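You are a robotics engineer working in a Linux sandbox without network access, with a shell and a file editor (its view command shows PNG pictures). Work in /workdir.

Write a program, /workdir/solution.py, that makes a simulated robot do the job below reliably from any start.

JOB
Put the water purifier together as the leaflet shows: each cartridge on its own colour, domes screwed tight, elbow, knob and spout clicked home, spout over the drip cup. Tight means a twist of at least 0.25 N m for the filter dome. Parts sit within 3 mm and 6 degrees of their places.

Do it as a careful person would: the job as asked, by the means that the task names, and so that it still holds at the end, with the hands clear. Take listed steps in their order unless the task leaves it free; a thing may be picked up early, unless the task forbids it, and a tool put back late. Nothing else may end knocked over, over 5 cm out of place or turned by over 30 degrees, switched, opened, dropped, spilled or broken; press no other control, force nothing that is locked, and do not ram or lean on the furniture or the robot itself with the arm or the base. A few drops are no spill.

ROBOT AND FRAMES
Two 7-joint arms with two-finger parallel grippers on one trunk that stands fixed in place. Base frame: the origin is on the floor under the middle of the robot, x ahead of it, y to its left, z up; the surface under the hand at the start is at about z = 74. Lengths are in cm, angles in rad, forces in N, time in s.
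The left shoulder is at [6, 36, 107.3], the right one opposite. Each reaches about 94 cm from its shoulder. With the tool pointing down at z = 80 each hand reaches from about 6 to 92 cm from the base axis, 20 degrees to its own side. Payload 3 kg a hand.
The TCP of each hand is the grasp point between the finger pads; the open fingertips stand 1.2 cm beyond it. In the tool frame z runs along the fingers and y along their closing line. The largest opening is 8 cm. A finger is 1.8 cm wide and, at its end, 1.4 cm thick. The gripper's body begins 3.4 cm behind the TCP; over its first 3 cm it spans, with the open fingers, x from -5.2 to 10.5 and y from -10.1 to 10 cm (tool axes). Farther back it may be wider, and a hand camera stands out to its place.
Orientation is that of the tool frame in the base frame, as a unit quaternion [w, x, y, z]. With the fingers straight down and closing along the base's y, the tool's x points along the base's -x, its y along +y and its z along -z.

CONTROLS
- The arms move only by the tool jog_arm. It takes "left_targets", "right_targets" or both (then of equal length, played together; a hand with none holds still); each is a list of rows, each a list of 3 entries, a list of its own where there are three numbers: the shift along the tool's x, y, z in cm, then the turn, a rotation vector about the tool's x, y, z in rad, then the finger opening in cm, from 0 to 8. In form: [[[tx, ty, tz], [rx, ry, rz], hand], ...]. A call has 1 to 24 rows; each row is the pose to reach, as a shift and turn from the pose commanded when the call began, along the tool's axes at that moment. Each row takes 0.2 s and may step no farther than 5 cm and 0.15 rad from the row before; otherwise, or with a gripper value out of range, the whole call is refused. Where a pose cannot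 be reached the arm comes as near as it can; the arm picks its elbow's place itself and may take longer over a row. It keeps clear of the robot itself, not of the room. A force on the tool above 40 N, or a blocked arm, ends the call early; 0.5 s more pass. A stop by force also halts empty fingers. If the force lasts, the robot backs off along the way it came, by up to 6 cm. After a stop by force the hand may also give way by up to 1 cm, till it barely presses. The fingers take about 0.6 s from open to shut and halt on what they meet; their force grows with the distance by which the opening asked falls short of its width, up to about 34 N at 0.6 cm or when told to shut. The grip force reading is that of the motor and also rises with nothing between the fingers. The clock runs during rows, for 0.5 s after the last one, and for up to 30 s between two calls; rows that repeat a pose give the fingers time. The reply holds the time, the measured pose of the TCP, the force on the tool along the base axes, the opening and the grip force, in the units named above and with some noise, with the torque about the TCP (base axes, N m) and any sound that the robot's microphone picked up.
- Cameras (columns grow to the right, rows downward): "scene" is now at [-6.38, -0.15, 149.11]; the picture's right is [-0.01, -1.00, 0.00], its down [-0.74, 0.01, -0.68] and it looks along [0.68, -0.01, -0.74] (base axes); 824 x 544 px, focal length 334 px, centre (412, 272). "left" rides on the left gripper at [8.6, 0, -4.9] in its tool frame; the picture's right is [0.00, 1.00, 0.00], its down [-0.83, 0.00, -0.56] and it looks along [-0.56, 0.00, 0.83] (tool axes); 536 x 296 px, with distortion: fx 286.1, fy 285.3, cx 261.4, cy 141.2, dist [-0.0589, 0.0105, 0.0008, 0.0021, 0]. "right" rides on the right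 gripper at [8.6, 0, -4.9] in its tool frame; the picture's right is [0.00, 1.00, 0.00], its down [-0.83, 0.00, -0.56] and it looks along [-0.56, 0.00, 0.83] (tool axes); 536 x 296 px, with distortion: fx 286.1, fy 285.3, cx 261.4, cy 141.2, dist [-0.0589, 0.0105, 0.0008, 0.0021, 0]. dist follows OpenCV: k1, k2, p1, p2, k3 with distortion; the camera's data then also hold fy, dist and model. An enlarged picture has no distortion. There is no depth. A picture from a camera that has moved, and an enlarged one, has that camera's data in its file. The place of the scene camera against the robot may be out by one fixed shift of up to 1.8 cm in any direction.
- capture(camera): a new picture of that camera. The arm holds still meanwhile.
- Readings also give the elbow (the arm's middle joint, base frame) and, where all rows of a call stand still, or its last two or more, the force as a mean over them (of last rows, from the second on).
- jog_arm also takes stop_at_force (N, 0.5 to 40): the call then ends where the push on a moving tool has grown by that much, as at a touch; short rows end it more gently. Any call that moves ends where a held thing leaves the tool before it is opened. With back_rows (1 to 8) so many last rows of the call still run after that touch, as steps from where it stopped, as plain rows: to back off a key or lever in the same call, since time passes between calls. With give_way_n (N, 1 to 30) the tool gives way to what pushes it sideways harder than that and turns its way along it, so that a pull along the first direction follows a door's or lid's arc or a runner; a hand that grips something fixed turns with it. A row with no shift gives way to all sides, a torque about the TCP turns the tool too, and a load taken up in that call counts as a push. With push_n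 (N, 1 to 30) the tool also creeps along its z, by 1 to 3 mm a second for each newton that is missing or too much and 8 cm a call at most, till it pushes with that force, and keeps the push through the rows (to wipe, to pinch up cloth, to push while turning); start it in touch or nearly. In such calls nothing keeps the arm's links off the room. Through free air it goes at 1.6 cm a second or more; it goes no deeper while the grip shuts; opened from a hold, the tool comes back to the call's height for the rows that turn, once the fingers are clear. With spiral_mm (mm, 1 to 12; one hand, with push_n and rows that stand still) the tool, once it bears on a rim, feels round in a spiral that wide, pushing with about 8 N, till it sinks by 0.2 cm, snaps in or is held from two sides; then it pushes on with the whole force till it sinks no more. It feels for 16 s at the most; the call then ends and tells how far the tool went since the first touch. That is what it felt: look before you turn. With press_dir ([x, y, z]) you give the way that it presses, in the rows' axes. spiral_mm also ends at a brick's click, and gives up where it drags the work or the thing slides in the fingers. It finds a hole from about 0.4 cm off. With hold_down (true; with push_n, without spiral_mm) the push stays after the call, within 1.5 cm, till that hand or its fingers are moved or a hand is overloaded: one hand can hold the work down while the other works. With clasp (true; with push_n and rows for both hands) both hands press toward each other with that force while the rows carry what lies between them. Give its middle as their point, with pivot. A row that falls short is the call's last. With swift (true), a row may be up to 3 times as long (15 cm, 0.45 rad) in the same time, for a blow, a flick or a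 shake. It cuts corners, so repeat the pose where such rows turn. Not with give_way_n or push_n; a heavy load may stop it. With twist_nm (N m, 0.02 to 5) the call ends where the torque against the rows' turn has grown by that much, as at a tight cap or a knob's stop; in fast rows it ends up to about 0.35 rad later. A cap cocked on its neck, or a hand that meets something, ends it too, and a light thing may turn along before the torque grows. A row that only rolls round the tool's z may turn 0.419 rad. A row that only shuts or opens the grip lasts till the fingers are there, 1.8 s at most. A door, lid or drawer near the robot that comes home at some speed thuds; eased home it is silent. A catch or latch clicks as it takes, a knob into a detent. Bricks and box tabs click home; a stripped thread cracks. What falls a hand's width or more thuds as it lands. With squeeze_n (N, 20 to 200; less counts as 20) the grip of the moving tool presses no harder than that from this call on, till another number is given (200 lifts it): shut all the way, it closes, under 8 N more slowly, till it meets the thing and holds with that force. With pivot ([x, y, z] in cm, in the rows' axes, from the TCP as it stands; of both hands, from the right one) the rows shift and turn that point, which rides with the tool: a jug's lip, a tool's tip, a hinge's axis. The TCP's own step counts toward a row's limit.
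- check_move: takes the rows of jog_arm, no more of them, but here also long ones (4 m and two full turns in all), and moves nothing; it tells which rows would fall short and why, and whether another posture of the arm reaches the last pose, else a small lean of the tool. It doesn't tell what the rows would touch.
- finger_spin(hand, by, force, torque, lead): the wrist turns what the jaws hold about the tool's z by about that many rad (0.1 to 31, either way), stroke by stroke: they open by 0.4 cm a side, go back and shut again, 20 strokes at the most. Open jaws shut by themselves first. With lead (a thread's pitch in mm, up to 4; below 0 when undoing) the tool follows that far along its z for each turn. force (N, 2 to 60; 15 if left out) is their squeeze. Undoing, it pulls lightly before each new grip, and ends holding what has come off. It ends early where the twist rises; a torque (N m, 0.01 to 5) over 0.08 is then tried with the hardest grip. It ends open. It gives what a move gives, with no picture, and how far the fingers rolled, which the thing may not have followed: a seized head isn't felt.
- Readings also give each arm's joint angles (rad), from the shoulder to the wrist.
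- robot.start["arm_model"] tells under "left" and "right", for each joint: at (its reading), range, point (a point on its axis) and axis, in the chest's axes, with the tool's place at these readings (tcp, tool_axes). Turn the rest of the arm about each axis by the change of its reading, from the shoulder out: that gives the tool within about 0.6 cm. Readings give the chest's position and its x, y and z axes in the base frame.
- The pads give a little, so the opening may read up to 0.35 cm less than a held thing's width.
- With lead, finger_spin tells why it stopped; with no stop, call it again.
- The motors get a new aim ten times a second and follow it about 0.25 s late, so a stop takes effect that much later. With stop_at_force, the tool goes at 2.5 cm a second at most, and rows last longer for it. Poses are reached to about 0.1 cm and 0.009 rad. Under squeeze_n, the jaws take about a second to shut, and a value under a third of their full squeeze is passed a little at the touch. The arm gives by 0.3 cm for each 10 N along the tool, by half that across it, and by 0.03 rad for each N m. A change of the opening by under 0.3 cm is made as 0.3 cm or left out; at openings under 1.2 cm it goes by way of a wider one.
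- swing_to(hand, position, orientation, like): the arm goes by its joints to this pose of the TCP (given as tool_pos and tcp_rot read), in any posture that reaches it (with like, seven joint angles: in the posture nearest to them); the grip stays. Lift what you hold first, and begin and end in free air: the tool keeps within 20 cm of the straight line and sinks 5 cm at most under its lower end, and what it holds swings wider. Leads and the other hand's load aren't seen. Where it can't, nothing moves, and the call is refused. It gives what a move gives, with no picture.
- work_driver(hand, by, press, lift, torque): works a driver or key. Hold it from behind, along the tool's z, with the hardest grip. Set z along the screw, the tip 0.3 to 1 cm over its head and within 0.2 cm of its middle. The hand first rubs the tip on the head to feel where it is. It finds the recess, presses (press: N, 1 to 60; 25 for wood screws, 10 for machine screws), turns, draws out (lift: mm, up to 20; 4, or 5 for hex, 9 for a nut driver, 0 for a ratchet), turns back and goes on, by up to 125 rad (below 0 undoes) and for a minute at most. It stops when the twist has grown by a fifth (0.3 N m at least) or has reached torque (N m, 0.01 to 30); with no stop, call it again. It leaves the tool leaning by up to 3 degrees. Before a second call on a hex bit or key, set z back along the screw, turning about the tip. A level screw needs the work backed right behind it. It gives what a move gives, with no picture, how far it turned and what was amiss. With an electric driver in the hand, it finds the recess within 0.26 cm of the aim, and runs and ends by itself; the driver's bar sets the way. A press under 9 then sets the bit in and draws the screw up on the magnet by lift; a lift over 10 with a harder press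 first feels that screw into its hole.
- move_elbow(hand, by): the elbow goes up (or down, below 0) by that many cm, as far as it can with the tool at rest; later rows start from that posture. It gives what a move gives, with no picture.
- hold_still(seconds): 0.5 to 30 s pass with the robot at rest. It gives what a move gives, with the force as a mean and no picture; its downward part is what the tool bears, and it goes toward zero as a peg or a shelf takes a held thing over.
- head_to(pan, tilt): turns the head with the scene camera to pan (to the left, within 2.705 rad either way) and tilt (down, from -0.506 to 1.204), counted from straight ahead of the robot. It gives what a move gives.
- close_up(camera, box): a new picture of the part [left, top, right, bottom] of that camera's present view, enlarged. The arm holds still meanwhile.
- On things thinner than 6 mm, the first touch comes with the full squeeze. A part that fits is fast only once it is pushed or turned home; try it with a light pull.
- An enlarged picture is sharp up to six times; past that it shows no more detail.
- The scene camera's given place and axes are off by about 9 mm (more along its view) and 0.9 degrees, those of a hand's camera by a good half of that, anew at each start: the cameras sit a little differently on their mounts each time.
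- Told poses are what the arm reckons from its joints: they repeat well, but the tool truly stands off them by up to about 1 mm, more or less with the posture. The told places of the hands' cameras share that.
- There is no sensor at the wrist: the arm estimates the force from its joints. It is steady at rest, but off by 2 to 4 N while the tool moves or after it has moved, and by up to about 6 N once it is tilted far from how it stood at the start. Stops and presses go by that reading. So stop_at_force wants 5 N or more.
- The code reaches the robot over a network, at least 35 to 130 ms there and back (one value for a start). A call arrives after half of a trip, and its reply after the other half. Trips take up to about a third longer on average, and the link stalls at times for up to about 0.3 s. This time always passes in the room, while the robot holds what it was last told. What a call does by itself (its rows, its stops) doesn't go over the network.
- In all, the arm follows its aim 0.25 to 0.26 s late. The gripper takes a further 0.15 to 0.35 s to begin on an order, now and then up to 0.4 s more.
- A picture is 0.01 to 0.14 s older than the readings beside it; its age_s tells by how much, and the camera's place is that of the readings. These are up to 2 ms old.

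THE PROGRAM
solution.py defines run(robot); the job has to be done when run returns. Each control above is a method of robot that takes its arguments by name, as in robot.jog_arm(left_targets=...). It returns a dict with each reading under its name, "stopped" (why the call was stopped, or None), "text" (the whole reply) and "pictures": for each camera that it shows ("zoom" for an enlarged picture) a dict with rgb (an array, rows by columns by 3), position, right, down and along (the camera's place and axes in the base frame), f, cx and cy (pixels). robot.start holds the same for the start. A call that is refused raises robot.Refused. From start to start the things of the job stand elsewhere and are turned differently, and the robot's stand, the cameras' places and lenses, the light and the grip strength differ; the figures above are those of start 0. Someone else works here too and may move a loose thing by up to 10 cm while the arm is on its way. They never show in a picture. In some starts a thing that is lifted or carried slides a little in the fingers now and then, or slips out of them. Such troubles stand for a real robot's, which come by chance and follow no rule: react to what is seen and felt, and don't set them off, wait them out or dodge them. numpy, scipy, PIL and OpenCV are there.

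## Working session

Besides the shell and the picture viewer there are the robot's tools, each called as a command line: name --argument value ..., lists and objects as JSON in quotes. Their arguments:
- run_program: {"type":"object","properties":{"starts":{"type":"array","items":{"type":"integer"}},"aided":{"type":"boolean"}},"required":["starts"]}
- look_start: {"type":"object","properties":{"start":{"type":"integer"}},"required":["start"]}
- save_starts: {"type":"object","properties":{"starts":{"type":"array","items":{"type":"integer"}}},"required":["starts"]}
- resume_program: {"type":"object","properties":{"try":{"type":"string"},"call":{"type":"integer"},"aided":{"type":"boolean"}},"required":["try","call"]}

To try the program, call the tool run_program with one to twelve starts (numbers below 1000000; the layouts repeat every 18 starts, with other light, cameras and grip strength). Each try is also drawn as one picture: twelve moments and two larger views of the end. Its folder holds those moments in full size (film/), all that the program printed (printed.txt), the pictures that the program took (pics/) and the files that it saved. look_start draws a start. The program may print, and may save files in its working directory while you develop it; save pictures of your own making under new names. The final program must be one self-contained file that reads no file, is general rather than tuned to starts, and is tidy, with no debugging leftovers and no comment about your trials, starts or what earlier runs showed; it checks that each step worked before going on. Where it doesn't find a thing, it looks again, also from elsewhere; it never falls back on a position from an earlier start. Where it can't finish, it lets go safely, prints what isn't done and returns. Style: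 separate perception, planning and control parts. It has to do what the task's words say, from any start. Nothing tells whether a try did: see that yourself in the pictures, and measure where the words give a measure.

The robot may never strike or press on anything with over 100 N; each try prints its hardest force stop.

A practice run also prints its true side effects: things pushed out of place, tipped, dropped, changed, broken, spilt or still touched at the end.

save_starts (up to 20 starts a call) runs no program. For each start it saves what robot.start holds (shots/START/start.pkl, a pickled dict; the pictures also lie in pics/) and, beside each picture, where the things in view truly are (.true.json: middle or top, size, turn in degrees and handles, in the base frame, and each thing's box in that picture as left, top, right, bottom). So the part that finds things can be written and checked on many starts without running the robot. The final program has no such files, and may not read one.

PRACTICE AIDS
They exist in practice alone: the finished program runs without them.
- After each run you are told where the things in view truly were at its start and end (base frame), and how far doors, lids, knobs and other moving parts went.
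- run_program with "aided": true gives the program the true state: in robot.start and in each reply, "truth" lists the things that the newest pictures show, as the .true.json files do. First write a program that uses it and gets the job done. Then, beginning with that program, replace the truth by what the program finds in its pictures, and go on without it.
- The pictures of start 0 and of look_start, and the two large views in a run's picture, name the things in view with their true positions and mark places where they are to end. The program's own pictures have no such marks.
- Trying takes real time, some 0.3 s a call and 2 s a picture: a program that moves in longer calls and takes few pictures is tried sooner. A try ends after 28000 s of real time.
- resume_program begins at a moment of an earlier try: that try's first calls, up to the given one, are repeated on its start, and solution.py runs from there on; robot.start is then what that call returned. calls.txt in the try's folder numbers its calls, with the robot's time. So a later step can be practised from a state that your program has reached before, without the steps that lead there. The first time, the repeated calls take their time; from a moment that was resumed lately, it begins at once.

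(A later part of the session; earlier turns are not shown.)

```bash
cd /workdir; wc -l src/*.py; ls exp runs
```

```text
   93 src/a_maths.py
  199 src/b_shape.py
  225 src/c_parts.py
  170 src/d_view.py
  178 src/e_fit.py
  132 src/f_arm.py
  215 src/g_world.py
 1212 total
exp:
__pycache__
b_shape_old.py
data.py
dev.py
ex.py
fix.pkl
kin.py
m1.py
m2.pkl
m2.py
m3.py
m4.py
m5.py
m6.py
m7.py
m8.py
m9.py
meas.py
sheet.py
tones.pkl
top.py
v1.py
v2.py
v3.py
v4.py
v5.py
v6.py
v7.py
v8.py
world2.pkl

runs:
002_start1
003_start0
004_start2
005_start2
006_start12
007_start12
008_start2
009_start2
010_start2
011_start2
012_start2
013_start18
013_start19
013_start20
013_start21
013_start22
013_start23
013_start24
013_start25
013_start26
014_start27
014_start28
014_start29
014_start30
014_start31
014_start32
014_start33
014_start34
014_start35
```

```bash
cd /workdir; cat src/a_maths.py src/b_shape.py
```

```text
import itertools
from collections import namedtuple

import cv2
import numpy as np
from scipy.spatial.transform import Rotation

# ======================================================================================
# Geometry helpers (lengths in cm, angles in rad, poses as 4 x 4 matrices)
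# ======================================================================================

EX, EY, EZ = np.eye(3)
TABLE_Z = 74.0
HANDS = ("left", "right")


def norm(v):
    return np.sqrt(np.sum(np.square(v), axis=-1))


def unit(v):
    v = np.asarray(v, float)
    return v / np.maximum(norm(v), 1e-12)[..., None]


def turn(vectors):
    """Rotation matrices of rotation vectors."""
    vectors = np.array(vectors, float)
    return Rotation.from_rotvec(vectors.reshape(-1, 3)).as_matrix().reshape(vectors.shape + (3,))


def turn_vector(matrices):
    """Rotation vectors of rotation matrices."""
    matrices = np.array(matrices, float)
    return Rotation.from_matrix(matrices.reshape(-1, 3, 3)).as_rotvec().reshape(matrices.shape[:-1])


def pose(place=(0, 0, 0), axes=np.eye(3)):
    place, axes = np.asarray(place, float), np.asarray(axes, float)
    out = np.zeros(np.broadcast_shapes(place.shape[:-1], axes.shape[:-2]) + (4, 4))
    out[..., :3, :3], out[..., :3, 3], out[..., 3, 3] = axes, place, 1.0
    return out


def spin(angle, axis=EZ):
    """Poses that only turn about an axis through the origin."""
    return pose(axes=turn(np.multiply.outer(angle, axis)))


def inverse(frame):
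    back = np.swapaxes(frame[..., :3, :3], -1, -2)
    return pose(-(back @ frame[..., :3, 3:])[..., 0], back)


def apply(frame, points):
    """Points (n x 3) carried by one pose or by a stack of poses."""
    points = np.asarray(points, float)
    moved = points @ np.swapaxes(frame[..., :3, :3], -1, -2)
    return moved + (frame[..., :3, 3] if points.ndim == 1 else frame[..., None, :3, 3])


def frame_along(axis, origin=(0, 0, 0)):
    """A pose whose z runs along the axis."""
    z = unit(axis)
    x = unit(np.cross(EY if abs(z[1]) < 0.9 else EZ, z))
    return pose(origin, np.column_stack([x, np.cross(z, x), z]))


def nudged(frame, step, centre=None):
    """Poses after a shift (first three numbers) and a turn about the centre (last three)."""
    step, centre = np.asarray(step, float), frame[..., :3, 3] if centre is None else centre
    rotation = turn(step[..., 3:])
    return pose(centre + step[..., :3] - (rotation @ centre[..., None])[..., 0], rotation) @ frame


def blend(start, end, shares):
    """Poses on the straight way between two poses."""
    shares = np.asarray(shares, float)[:, None]
    twist = turn_vector(end[:3, :3] @ start[:3, :3].T)
    return pose(start[:3, 3] + shares * (end[:3, 3] - start[:3, 3]), turn(shares * twist) @ start[:3, :3])


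def angle_between(a, b):
    return np.arccos(np.clip(np.sum(unit(a) * unit(b), axis=-1), -1, 1))


def wrapped(angle):
    return (angle + np.pi) % (2 * np.pi) - np.pi


def ramp(value, zero, one):
    """0 at the one bound, 1 at the other, straight in between."""
    return np.clip((value - zero) / (one - zero), 0, 1)
# ======================================================================================
# Shapes: turned solids and boxes, with what a camera sees of them
# ======================================================================================

Solid = namedtuple("Solid", "frame half radius")      # a box; with a radius a cylinder along its z, or a ball
Template = namedtuple("Template", "points tangents colours")
EDGE_COUNT, SKIN_COUNT, HALO_COUNT = 80, 32, 24       # the points of a template, in this order
COLOURS = ("white", "black", "orange", "blue", "red", "deck", "wood", "metal", "glass", "felt", "table")


def cylinder(radius, low, high, frame=np.eye(4)):
    return Solid(frame @ pose((0, 0, (low + high) / 2)), np.array([0, 0, (high - low) / 2]), radius)


def cuboid(low, high, frame=np.eye(4)):
    low, high = np.asarray(low, float), np.asarray(high, float)
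    return Solid(frame @ pose((low + high) / 2), (high - low) / 2, 0.0)


def ball(centre, radius):
    return Solid(pose(centre), np.zeros(3), radius)


def carried(frame, solids):
    return [solid._replace(frame=frame @ solid.frame) for solid in solids]


def distances(solid, points):
    """Signed distances of points from a solid."""
    if not solid.half[2]:
        return norm(points - solid.frame[:3, 3]) - solid.radius
    beyond = np.abs((points - solid.frame[:3, 3]) @ solid.frame[:3, :3]) - solid.half
    x, y, z = beyond[..., 0], beyond[..., 1], beyond[..., 2]
    side = np.hypot(np.maximum(x, 0), np.maximum(y, 0)) + np.minimum(np.maximum(x, y), 0) - solid.radius
    return np.hypot(np.maximum(side, 0), np.maximum(z, 0)) + np.minimum(np.maximum(side, z), 0)


def hull_points(solid, spacing=2.5):
    """Points round the sides of a solid."""
    if solid.radius:
        angles = np.linspace(0, 2 * np.pi, 12 if solid.radius > 1 else 6, endpoint=False)
        around = solid.radius * np.column_stack([np.cos(angles), np.sin(angles)])
    else:
        around = solid.half[:2] * np.array([(1, 1), (1, -1), (-1, -1), (-1, 1)])
    levels = np.linspace(-solid.half[2], solid.half[2], int(2 * solid.half[2] / spacing) + 2)
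    return apply(solid.frame, np.array([(x, y, z) for z in levels for x, y in around]))


def spread_over(count, total):
    return (np.arange(count) * total) // count


class Shape:
    """A rigid body built of turned profiles and boxes, in its own frame."""

    def __init__(self, is_round=False):
        self.is_round = is_round             # looks the same from all round its z
        self.cones = np.zeros((0, 11))       # origin, axis, r0, z0, r1, z1, opaque
        self.boxes = []
        self.edges = np.zeros((0, 7))        # point, tangent, whether it is sharp enough to measure by
        self.skin = np.zeros((0, 4))         # point, colour
        self.solids = []
        self.templates = {}

    def add_edges(self, points, tangents, sharp=True):
        self.edges = np.vstack([self.edges, np.column_stack([points, tangents, np.full(len(points), sharp)])])

    def add_skin(self, points, colour):
        if colour:
            self.skin = np.vstack([self.skin, np.column_stack([points, np.full(len(points), COLOURS.index(colour))])])

    def circle(self, radius, z, frame=np.eye(4)):
        angles = np.linspace(0, 2 * np.pi, int(np.clip(radius * 20, 14, 48)), endpoint=False) + z
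        outward = np.column_stack([np.cos(angles), np.sin(angles), 0 * angles])
        self.add_edges(apply(frame, radius * outward + z * EZ), np.cross(EZ, outward) @ frame[:3, :3].T)
        return self

    def lathe(self, profile, colour=None, frame=np.eye(4), soft=(), opaque=True):
        """Adds a profile of (radius, z) points; the corners listed in soft show no edge."""
        for index, (radius, z) in enumerate(profile):
            if radius > 0 and index not in soft:
                self.circle(radius, z, frame)
        for (r0, z0), (r1, z1) in zip(profile, profile[1:]):
            self.cones = np.vstack([self.cones, [*frame[:3, 3], *frame[:3, 2], r0, z0, r1, z1, opaque]])
            length = np.hypot(r1 - r0, z1 - z0)
            count = int(np.clip(3 * length * (r0 + r1), 6, 40))
            share, angles = np.linspace(0.2, 0.8, count), 2.4 * np.arange(count)
            radii = r0 + share * (r1 - r0)
            points = np.column_stack([radii * np.cos(angles), radii * np.sin(angles), z0 + share * (z1 - z0)])
            self.add_skin(apply(frame, points), colour if length > 0.3 else None)
        return self

    def box(self, low, high, colour=None, sharp=True):
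        """Adds a box that shows the edges of its top."""
        low, high = np.asarray(low, float), np.asarray(high, float)
        self.boxes.append((low, high))
        corners = np.array([(low[0], low[1], high[2]), (high[0], low[1], high[2]), high, (low[0], high[1], high[2])])
        for start, end in zip(corners, np.roll(corners, 1, 0)):
            count = max(int(norm(end - start) / 0.7), 1)
            shares = (np.arange(count)[:, None] + 0.5) / count
            self.add_edges(start + shares * (end - start), np.tile(unit(end - start), (count, 1)), sharp)
        xs, ys = (np.linspace(low[i], high[i], int((high[i] - low[i]) / 2) + 3)[1:-1] for i in (0, 1))
        self.add_skin(np.array([(x, y, high[2]) for x in xs for y in ys]), colour)
        self.solids.append(cuboid(low, high))
        return self

    def finish(self, *solids):
        """Completes the shape; the solids wrap it, for keeping clear of it."""
        self.solids += solids
        self.hull = np.vstack([hull_points(solid) for solid in self.solids])
        self.centre = (self.hull.min(0) + self.hull.max(0)) / 2
        self.size = norm(self.hull - self.centre).max()
        return self

    def outline(self, eye):
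        """The edges that show from the eye, with the limbs of the round parts."""
        edges = [self.edges]
        for cone in self.cones:
            origin, axis, (r0, z0, r1, z1) = cone[:3], cone[3:6], cone[6:10]
            if abs(z1 - z0) < 0.35:
                continue
            height = (eye - origin) @ axis
            radial = eye - origin - height * axis
            cosine = (r0 + (r1 - r0) * (height - z0) / (z1 - z0)) / max(norm(radial), 1e-6)
            if abs(cosine) > 0.95:
                continue
            count = int(np.clip(abs(z1 - z0) * norm(radial) / norm(eye - origin) / 0.2, 1, 20))
            shares = (np.arange(count)[:, None] + 0.5) / count
            for side in (-1, 1):
                out = cosine * unit(radial) + side * np.sqrt(1 - cosine ** 2) * np.cross(axis, unit(radial))
                start, end = origin + r0 * out + z0 * axis, origin + r1 * out + z1 * axis
                edges.append(np.column_stack([start + shares * (end - start),
                                              np.tile([*unit(end - start), 1], (count, 1))]))
        edges = np.vstack(edges)
        return edges[~self.hides(edges[:, :3], eye)]

    def hides(self, points, eye, glass_too=False):
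        """Which of the points the shape hides from the eye."""
        length, slack = norm(eye - points), 0.1
        rays = (eye - points) / length[:, None]
        hidden = np.zeros(len(points), bool)
        cones = self.cones[(self.cones[:, 10] > 0) | glass_too]
        with np.errstate(divide="ignore", invalid="ignore"):
            if len(cones):
                axis, (r0, z0, r1, z1) = cones[:, 3:6], cones[:, 6:10].T
                offset = points[:, None] - cones[:, :3]
                z, dz = np.einsum("psk,sk->ps", offset, axis), rays @ axis.T
                a, b = 1 - dz ** 2, np.einsum("psk,pk->ps", offset, rays) - z * dz
                c = np.einsum("psk,psk->ps", offset, offset) - z ** 2
                flat = np.abs(z1 - z0) < 1e-6
                t = (z0 - z) / dz
                reach = np.sqrt(np.maximum(a * t ** 2 + 2 * b * t + c, 0))
                hit = flat & (t > slack) & (t < length[:, None]) & ((reach - r0) * (reach - r1) < 0)
                slope = (r1 - r0) / np.where(flat, 1, z1 - z0)
                radius = r0 + slope * (z - z0)
                a, b, c = a - (slope * dz) ** 2, b - radius * slope * dz, c - radius ** 2
                root = np.sqrt(b * b - a * c)
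                for t in ((-b - root) / a, (-b + root) / a):
                    level = z + t * dz
                    hit |= ~flat & (t > slack) & (t < length[:, None]) & ((level - z0) * (level - z1) < 0)
                hidden |= hit.any(1)
            for low, high in self.boxes:
                first, second = (low - points) / rays, (high - points) / rays
                enter, leave = np.minimum(first, second).max(1), np.maximum(first, second).min(1)
                hidden |= (enter < leave) & (leave > slack) & (enter < length)
        return hidden

    def template(self, aspect):
        """Points on the edges, on the skin and just outside the shape, as seen from an aspect."""
        if aspect not in self.templates:
            rise, bearing, far = aspect // 1000 - 10, aspect // 10 % 100 - 20, aspect % 10
            rise = np.clip(rise * 0.2, -1.56, 1.56)
            bearing = bearing * 0.2 / max(np.cos(rise), 0.1)
            way = np.array([np.cos(rise) * np.cos(bearing), np.cos(rise) * np.sin(bearing), np.sin(rise)])
            eye = self.centre + way * max(np.exp(0.6 * far), 1.5 * self.size)
            edges = self.outline(eye)
            skin = self.skin[~self.hides(self.skin[:, :3], eye)]
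            across = unit(np.cross(edges[:, 3:6], eye - edges[:, :3])) * (0.3 + 0.03 * self.size)
            halo = np.vstack([edges[:, :3] + across, edges[:, :3] - across])
            halo = halo[~self.hides(2 * halo - eye, eye, glass_too=True)]
            edges, skin, halo = (rows[spread_over(count, len(rows))] if len(rows) else np.zeros((count, rows.shape[1]))
                                 for rows, count in ((edges, EDGE_COUNT), (skin, SKIN_COUNT), (halo, HALO_COUNT)))
            nearest = norm(halo[:, None] - skin[:, :3]).argmin(1)
            self.templates[aspect] = Template(np.vstack([edges[:, :3], skin[:, :3], halo]).T.astype(np.float32),
                                              edges[:, 3:6].T.astype(np.float32),
                                              np.r_[skin[:, 3], skin[nearest, 3]].astype(int))
        return self.templates[aspect]

    def as_seen(self, poses, eye):
        """For each pose a template, and the pose that carries the template's points."""
        eyes = apply(inverse(poses), eye) - self.centre
        bearing, rise = np.arctan2(eyes[:, 1], eyes[:, 0]), np.round(np.arcsin(unit(eyes)[:, 2]) / 0.2)
        if self.is_round:
            poses, bearing = poses @ spin(bearing), 0 * bearing
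        bearing = np.round(bearing * np.maximum(np.cos(rise * 0.2), 0.1) / 0.2)
        far = np.clip(np.round(np.log(norm(eyes)) / 0.6), 4, 8)
        aspects, which = np.unique(((rise + 10) * 1000 + (bearing + 20) * 10 + far).astype(int), return_inverse=True)
        stacks = zip(*(self.template(int(aspect)) for aspect in aspects))
        return Template(*(np.stack(stack)[which] for stack in stacks)), poses
```

```bash
cd /workdir; cat src/c_parts.py
```

```text
# ======================================================================================
# The kit: what its parts look like, how they come to rest and how they can be gripped
# ======================================================================================

# Places on the purifier's base, from the middle of its footprint: x to the right, y to the back.
DECK = 2.8
NECKS = [pose((x, 4.5, 4.6)) for x in (-10, 0, 10)]
ELBOW_SOCKET, SPOUT_SOCKET = pose((-11.5, -5.3, 4.2)), pose((11.5, -5.3, 4.2))
KNOB_STEM, CUP_RIM = pose((-4.5, -5.3, 3.2)), pose((4.0, -5.3, DECK))
PAINT_RADII = (3.1, 3.7)
RING_PLACES = [pose((x, 0, 1.5)) for x in (-7.5, 0, 7.5)]
BOARD_HOLES = [pose((x, 0, 1.75)) for x in (14.8, 20.0, 25.2)]
BLOCK_HOLES = [pose((0, y, 2.17)) for y in (-3.35, 3.35)]
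RING_RADIUS, RING_WALL = 2.55, 0.52
CARTRIDGE_HEIGHT, DOME_HEIGHT, CUP_HEIGHT, GRID_STEP = 8.5, 12.4, 1.8, 0.6
DOME_SINK, THREAD_LEAD_MM = 1.3, 3.0      # how far a dome screws down its neck, and the thread's pitch


def base_shape():
    shape, solids = Shape().box((-15, -9.5, 0), (15, 9.5, DECK), "deck", sharp=False), []
    for neck in NECKS:
        for radius in PAINT_RADII:
            shape.circle(radius, -1.78, neck)
        shape.lathe([(2.27, -1.8), (2.27, -0.2), (2.1, 0), (0, 0)], None, neck, soft=(0, 1))
        shape.lathe([(0.55, 0), (0.55, 1.2), (0.3, 1.6), (0, 1.6)], None, neck, soft=(0, 1))
        solids += [cylinder(2.27, -1.8, 0, neck), cylinder(0.55, 0, 1.6, neck)]
    for socket in (ELBOW_SOCKET, SPOUT_SOCKET):
        shape.lathe([(1.2, -1.4), (1.2, 0), (0.85, 0), (0.62, -0.3), (0.62, -1.4)], None, socket, soft=(3, 4))
        solids.append(cylinder(1.2, -1.4, 0, socket))
    shape.lathe([(1.3, -0.4), (1.3, 0), (0.4, 0), (0.4, 0.9), (0.25, 1.1), (0, 1.1)], None, KNOB_STEM, soft=(2, 3))
    shape.lathe([(3.2, 0), (3.2, 0.5), (3.0, 0.5), (2.8, 0)], None, CUP_RIM, soft=(0, 3))
    return shape.finish(*solids, cylinder(1.3, -0.4, 0, KNOB_STEM), cylinder(0.4, 0, 1.1, KNOB_STEM),
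                        cylinder(3.2, 0, 0.5, CUP_RIM))


def holed(shape, holes):
    for hole in holes:
        shape.circle(0.65, 0, hole)
    return shape.finish()


def board_shape():
    shape = Shape().box((-11.2, -4, 0), (33.8, 4, 0.6), "wood").box((12.3, -2.5, 0), (27.6, 2.5, 1.75), "wood")
    for y in (-1.1, 1.1):
        shape.box((-10.7, y - 0.35, 0), (10.7, y + 0.35, 1.5))
    return holed(shape, BOARD_HOLES)


def ring_shape():
    angles = np.linspace(0, 2 * np.pi, 9)
    profile = [(RING_RADIUS + RING_WALL / 2 * np.cos(a), RING_WALL / 2 * (1 + np.sin(a))) for a in angles]
    shape = Shape(True).lathe(profile, soft=(1, 2, 3, 5, 6, 7, 8))
    around = np.linspace(0, 2 * np.pi, SKIN_COUNT, endpoint=False)
    shape.add_skin(RING_RADIUS * np.column_stack([np.cos(around), np.sin(around), 0 * around]) + 0.5 * EZ, "black")
    return shape.finish(cylinder(RING_RADIUS + RING_WALL / 2, 0, RING_WALL))


def cartridge_shape(end_colour, side_colour):
    top = CARTRIDGE_HEIGHT
    shape = Shape(True).lathe([(1.85, 0), (1.85, top - 0.1)], side_colour, soft=(1,))
    shape.lathe([(1.85, top - 0.1), (1.77, top), (0.78, top)], end_colour, soft=(0,))
    shape.lathe([(1.85, 0), (0.78, 0)], end_colour, soft=(0,))
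    shape.lathe([(0.78, top), (0.62, top - 0.25), (0.62, 0.25), (0.78, 0)], soft=(0, 1, 2, 3))
    return shape.finish(cylinder(1.85, 0, top))


def stopper_shape():
    profile = [(0, -1), (0.4, -1), (0.56, -0.8), (0.56, 0), (1.5, 0), (1.5, 0.4), (0.65, 0.4), (0.65, 1.5),
               (0.52, 1.65), (0, 1.65)]
    return Shape(True).lathe(profile, "blue", soft=(2, 7)).finish(
        cylinder(0.45, -1, 0), cylinder(1.5, 0, 0.4), cylinder(0.62, 0.4, 1.62))


def dome_shape():
    shape = Shape(True).lathe([(2.3, 1.8), (2.3, 0), (2.79, 0), (2.79, 1.8), (2.3, 1.8)], "white", soft=(4,))
    shape.lathe([(2.5, 1.8), (2.5, 9.86)], "glass", soft=(0, 1), opaque=False)
    shape.lathe([(0, 9.86), (2.71, 9.86), (2.71, 12.0), (2.41, DOME_HEIGHT), (0, DOME_HEIGHT)], "white", soft=(2,))
    return shape.finish(cylinder(2.77, 0, DOME_HEIGHT))


def knob_shape():
    shape = Shape(True).lathe([(0.42, 1.2), (0.42, 0), (1.46, 0), (1.46, 1.75), (1.17, 1.95), (0, 1.95)], "red",
                              soft=(0, 3))
    return shape.finish(cylinder(1.46, 0, 1.95))


def elbow_shape():
    outlet = frame_along(EX, (0, 0, 2.2))
    shape = Shape().lathe([(0, -1.2), (0.45, -1.2), (0.59, -0.9), (0.59, 0), (1.05, 0), (1.05, 3.03), (0.8, 3.3),
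                           (0, 3.3)], "blue", soft=(2,))
    shape.lathe([(0.8, 0.7), (0.8, 2.4), (0.67, 2.4)], "blue", outlet, soft=(0, 2))
    shape.lathe([(0.67, 2.4), (0.67, 2.8), (0, 2.8)], "white", outlet, soft=(0,))
    return shape.finish(cylinder(0.55, -1.2, 0), cylinder(1.05, 0, 3.3), cylinder(0.78, 0, 2.8, outlet))


def cup_shape():
    profile = [(0, 0), (2.7, 0), (2.7, CUP_HEIGHT), (2.4, CUP_HEIGHT), (2.4, 0.4), (0, 0.4)]
    return Shape(True).lathe(profile, "black").finish(cylinder(2.7, 0, CUP_HEIGHT))


def grid_shape():
    profile = [(0, 0), (2.3, 0), (2.3, GRID_STEP), (2.7, GRID_STEP), (2.7, 0.9), (0.6, 0.9), (0.6, 2.0), (0.48, 2.15),
               (0, 2.15)]
    return Shape(True).lathe(profile, "metal", soft=(1, 2, 5, 6)).finish(
        cylinder(2.3, 0, GRID_STEP), cylinder(2.7, GRID_STEP, 0.9), cylinder(0.6, 0.9, 2.15))


def spout_shape():
    shape = Shape().lathe([(0, -1.2), (0.4, -1.2), (0.55, -0.9), (0.55, 0), (2.1, 0), (2.1, 0.32), (1.15, 0.32),
                           (1.15, 2.23), (0.9, 2.43), (0, 2.43)], "metal", soft=(2, 3, 6, 7))
    rise = [(1.95 * (1 - np.cos(a)), 0, 8.55 + 1.95 * np.sin(a)) for a in np.radians([0, 30, 60, 90])]
    fall = [(6.26 + 1.24 * np.sin(a), 0, 9.26 + 1.24 * np.cos(a)) for a in np.radians([0, 45, 90])]
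    line = np.array([(0, 0, 2.43), *rise, *fall, (7.5, 0, 8.15)])
    solids = [cylinder(0.5, -1.2, 0), cylinder(2.1, 0, 0.32), cylinder(1.15, 0.32, 2.43)]
    for index, (start, end) in enumerate(zip(line, line[1:])):
        frame, length = frame_along(end - start, start), norm(end - start)
        shape.lathe([(0.45, 0), (0.45, length)], "metal", frame, soft=(0,) if index == len(line) - 2 else (0, 1))
        solids.append(cylinder(0.45, 0, length, frame))
    return shape.finish(*solids)


# A grip: the tool's pose on the part, the width held, the opening to come and go with, how far the hand
# backs off along its fingers before it rises, how much it is disliked, and whether it may put the part home.
Grip = namedtuple("Grip", "frame width opening back cost final")
DOWN = pose(axes=np.diag([-1.0, 1.0, -1.0]))


def grip(height, lean, width, room, final=False, cost=0.0, out=0.0, side=0.0, bearing=0, back=0.0):
    """A grip across the part's axis. The hand leans from that axis by so many degrees, below 0 with its camera under."""
    frame = spin(np.radians(bearing)) @ pose((out * np.sign(lean), side, height)) @ spin(np.radians(lean), EY) @ DOWN
    return Grip(frame, width, min(width + room, 8.0), back, cost, final)


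def top_grips(heights, width, room, most=25):
    """Grips from above; heights gives the TCP's height for each lean."""
    return [grip(height, sign * lean, width, room, lean <= most)
            for lean, height in heights.items() for sign in ((1, -1) if lean else (1,))]


def side_grips(height, leans, width, room, **rest):
    return [grip(height, sign * lean, width, room, **rest) for lean in leans for sign in (1, -1)]


def tilted(degrees, axis=EY):
    return spin(np.radians(degrees), axis)


class Kind:
    """A kind of part: its shape, the ways it lies on a flat top, and its grips."""

    def __init__(self, name, shape, rests=(np.eye(4),), grips=(), squeeze=20, flops=(), plug=False, reversible=False):
        self.name, self.shape, self.grips, self.squeeze = name, shape, list(grips), squeeze
        self.plug = plug                                                  # it can stand in a hole
        self.rests = [self.grounded(rest) for rest in rests]
        self.flops = [(self.grounded(rest), self.rests[index]) for rest, index in flops]   # let go so, it falls so
        self.symmetries = spin(np.arange(24 if shape.is_round else 1) * np.pi / 12)
        if reversible:
            self.symmetries = np.vstack([self.symmetries, pose(2 * shape.centre) @ tilted(180) @ self.symmetries])

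    def grounded(self, rest):
        """The pose moved so that the part's middle is over the origin and its lowest point at height 0."""
        return pose((*-apply(rest, self.shape.centre)[:2], -apply(rest, self.shape.hull)[:, 2].min())) @ rest

    def headings(self, rest, step):
        """The turns about the vertical that make a rest pose look different."""
        if self.shape.is_round and abs(rest[2, 2]) > 0.999:
            return np.eye(4)[None]
        return spin(np.arange(0, 2 * np.pi - 1e-6, step))


def cartridge_kind(colour, side_colour):
    grips = top_grips({0: 7.3, 20: 7.3}, 3.7, 2.0) + side_grips(6.6, (45, 60, 90), 3.7, 2.0, cost=0.3)
    return Kind(f"{colour} cartridge", cartridge_shape(colour, side_colour), [tilted(0), tilted(90)], grips,
                reversible=True)


def elbow_grips():
    grips = []
    for bearing, side in ((90, -0.875), (-90, 0.875)):
        place = dict(width=3.85, room=1.8, bearing=bearing, side=side)
        grips += [grip(2.6, 0, final=True, **place), grip(2.3, 65, out=0.65, cost=0.5, **place)]
        grips += [grip(2.3, -lean, out=0.65, final=lean <= 45, cost=0.5, **place) for lean in (38, 45, 55)]
        grips += [grip(2.2, lean, out=0.5, **place) for lean in (90, -90, 115, -70)]
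    return grips


def spout_grips():
    grips = []
    for bearing in (0, 180):
        grips.append(Grip(pose((0.3, 0, 9.3)) @ tilted(bearing, EZ) @ DOWN, 0.9, 3.0, 0.0, 0.0, True))
        grips += [grip(4.6, lean, 0.9, 2.2, out=0.3, bearing=bearing + 90, back=4.0)
                  for lean in (-45, -55, -65, 70, 100, -100, 125)]
    return grips


BASE = Kind("purifier base", base_shape())
BOARD = Kind("board", board_shape())
BLOCK = Kind("block", holed(Shape().box((-4, -5.5, 0), (4, 5.5, 2.17), "wood"), BLOCK_HOLES))
LEAFLET = Kind("leaflet", Shape().box((-21, 0, -0.3), (21, 30, 0), "white").finish(), [tilted(60, EX)])
RING = Kind("sealing ring", ring_shape(), squeeze=200,
            grips=[grip(1.27, 0, 0.45, 1.55, final=True, side=side) for side in (RING_RADIUS, -RING_RADIUS)])
CARTRIDGES = {colour: cartridge_kind(colour, side)
              for colour, side in (("white", "felt"), ("black", "black"), ("orange", "orange"))}
STOPPER = Kind("stopper", stopper_shape(), [tilted(0), tilted(43), tilted(127), tilted(180)],
               top_grips({0: 1.75, 20: 1.98, 40: 2.0}, 1.3, 1.5, most=40)
               + side_grips(0.2, (82, 97, 112, 135), 3.0, 1.6, out=0.35, cost=0.5),
               squeeze=200, flops=[(tilted(62), 1)])
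DOME = Kind("filter dome", dome_shape(), [tilted(0), tilted(90.3), tilted(180)],
            top_grips({0: 11.1, 20: 11.1}, 5.4, 2.0, most=0) + side_grips(10.9, (35, 45, 60), 5.4, 2.0)
            + side_grips(6.0, (65, 90, 115, 130), 5.0, 2.2, cost=0.5) + side_grips(1.2, (135,), 5.6, 2.0, cost=0.5),
            squeeze=200)
KNOB = Kind("knob", knob_shape(), [tilted(0), tilted(90), tilted(180)],
            top_grips({0: 1.45, 12: 1.6, 25: 1.7, 45: 1.7}, 2.9, 1.6)
            + side_grips(0.9, (60, 90), 2.9, 1.6, out=0.2, cost=0.5) + side_grips(0.3, (135,), 2.9, 1.6, cost=0.5),
            squeeze=200)
ELBOW = Kind("hose elbow", elbow_shape(), [tilted(90 * side, EX) @ tilted(-5 * side, EZ) for side in (1, -1)],
             elbow_grips(), squeeze=200, plug=True)
CUP = Kind("drip cup", cup_shape(), [tilted(0), tilted(90), tilted(180)],
           top_grips({0: 1.95, 12: 2.1, 25: 2.2, 45: 1.7}, 5.4, 1.6) + side_grips(0.1, (135,), 5.4, 1.6, cost=0.5))
GRID = Kind("drip grid", grid_shape(), [tilted(0), tilted(151)],
            top_grips({0: 2.25, 12: 2.4, 25: 2.5, 45: 2.55}, 1.2, 1.8)
            + side_grips(0.5, (105, 120), 5.4, 1.6, out=0.3, cost=0.5), squeeze=200, flops=[(tilted(62), 0)])
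SPOUT = Kind("spout", spout_shape(), [tilted(99, EX), tilted(-99, EX)],
             spout_grips(), squeeze=200, plug=True)
KIT = [*CARTRIDGES.values(), DOME, DOME, DOME, RING, RING, RING, ELBOW, STOPPER, STOPPER, STOPPER, KNOB, CUP, GRID, SPOUT]
```

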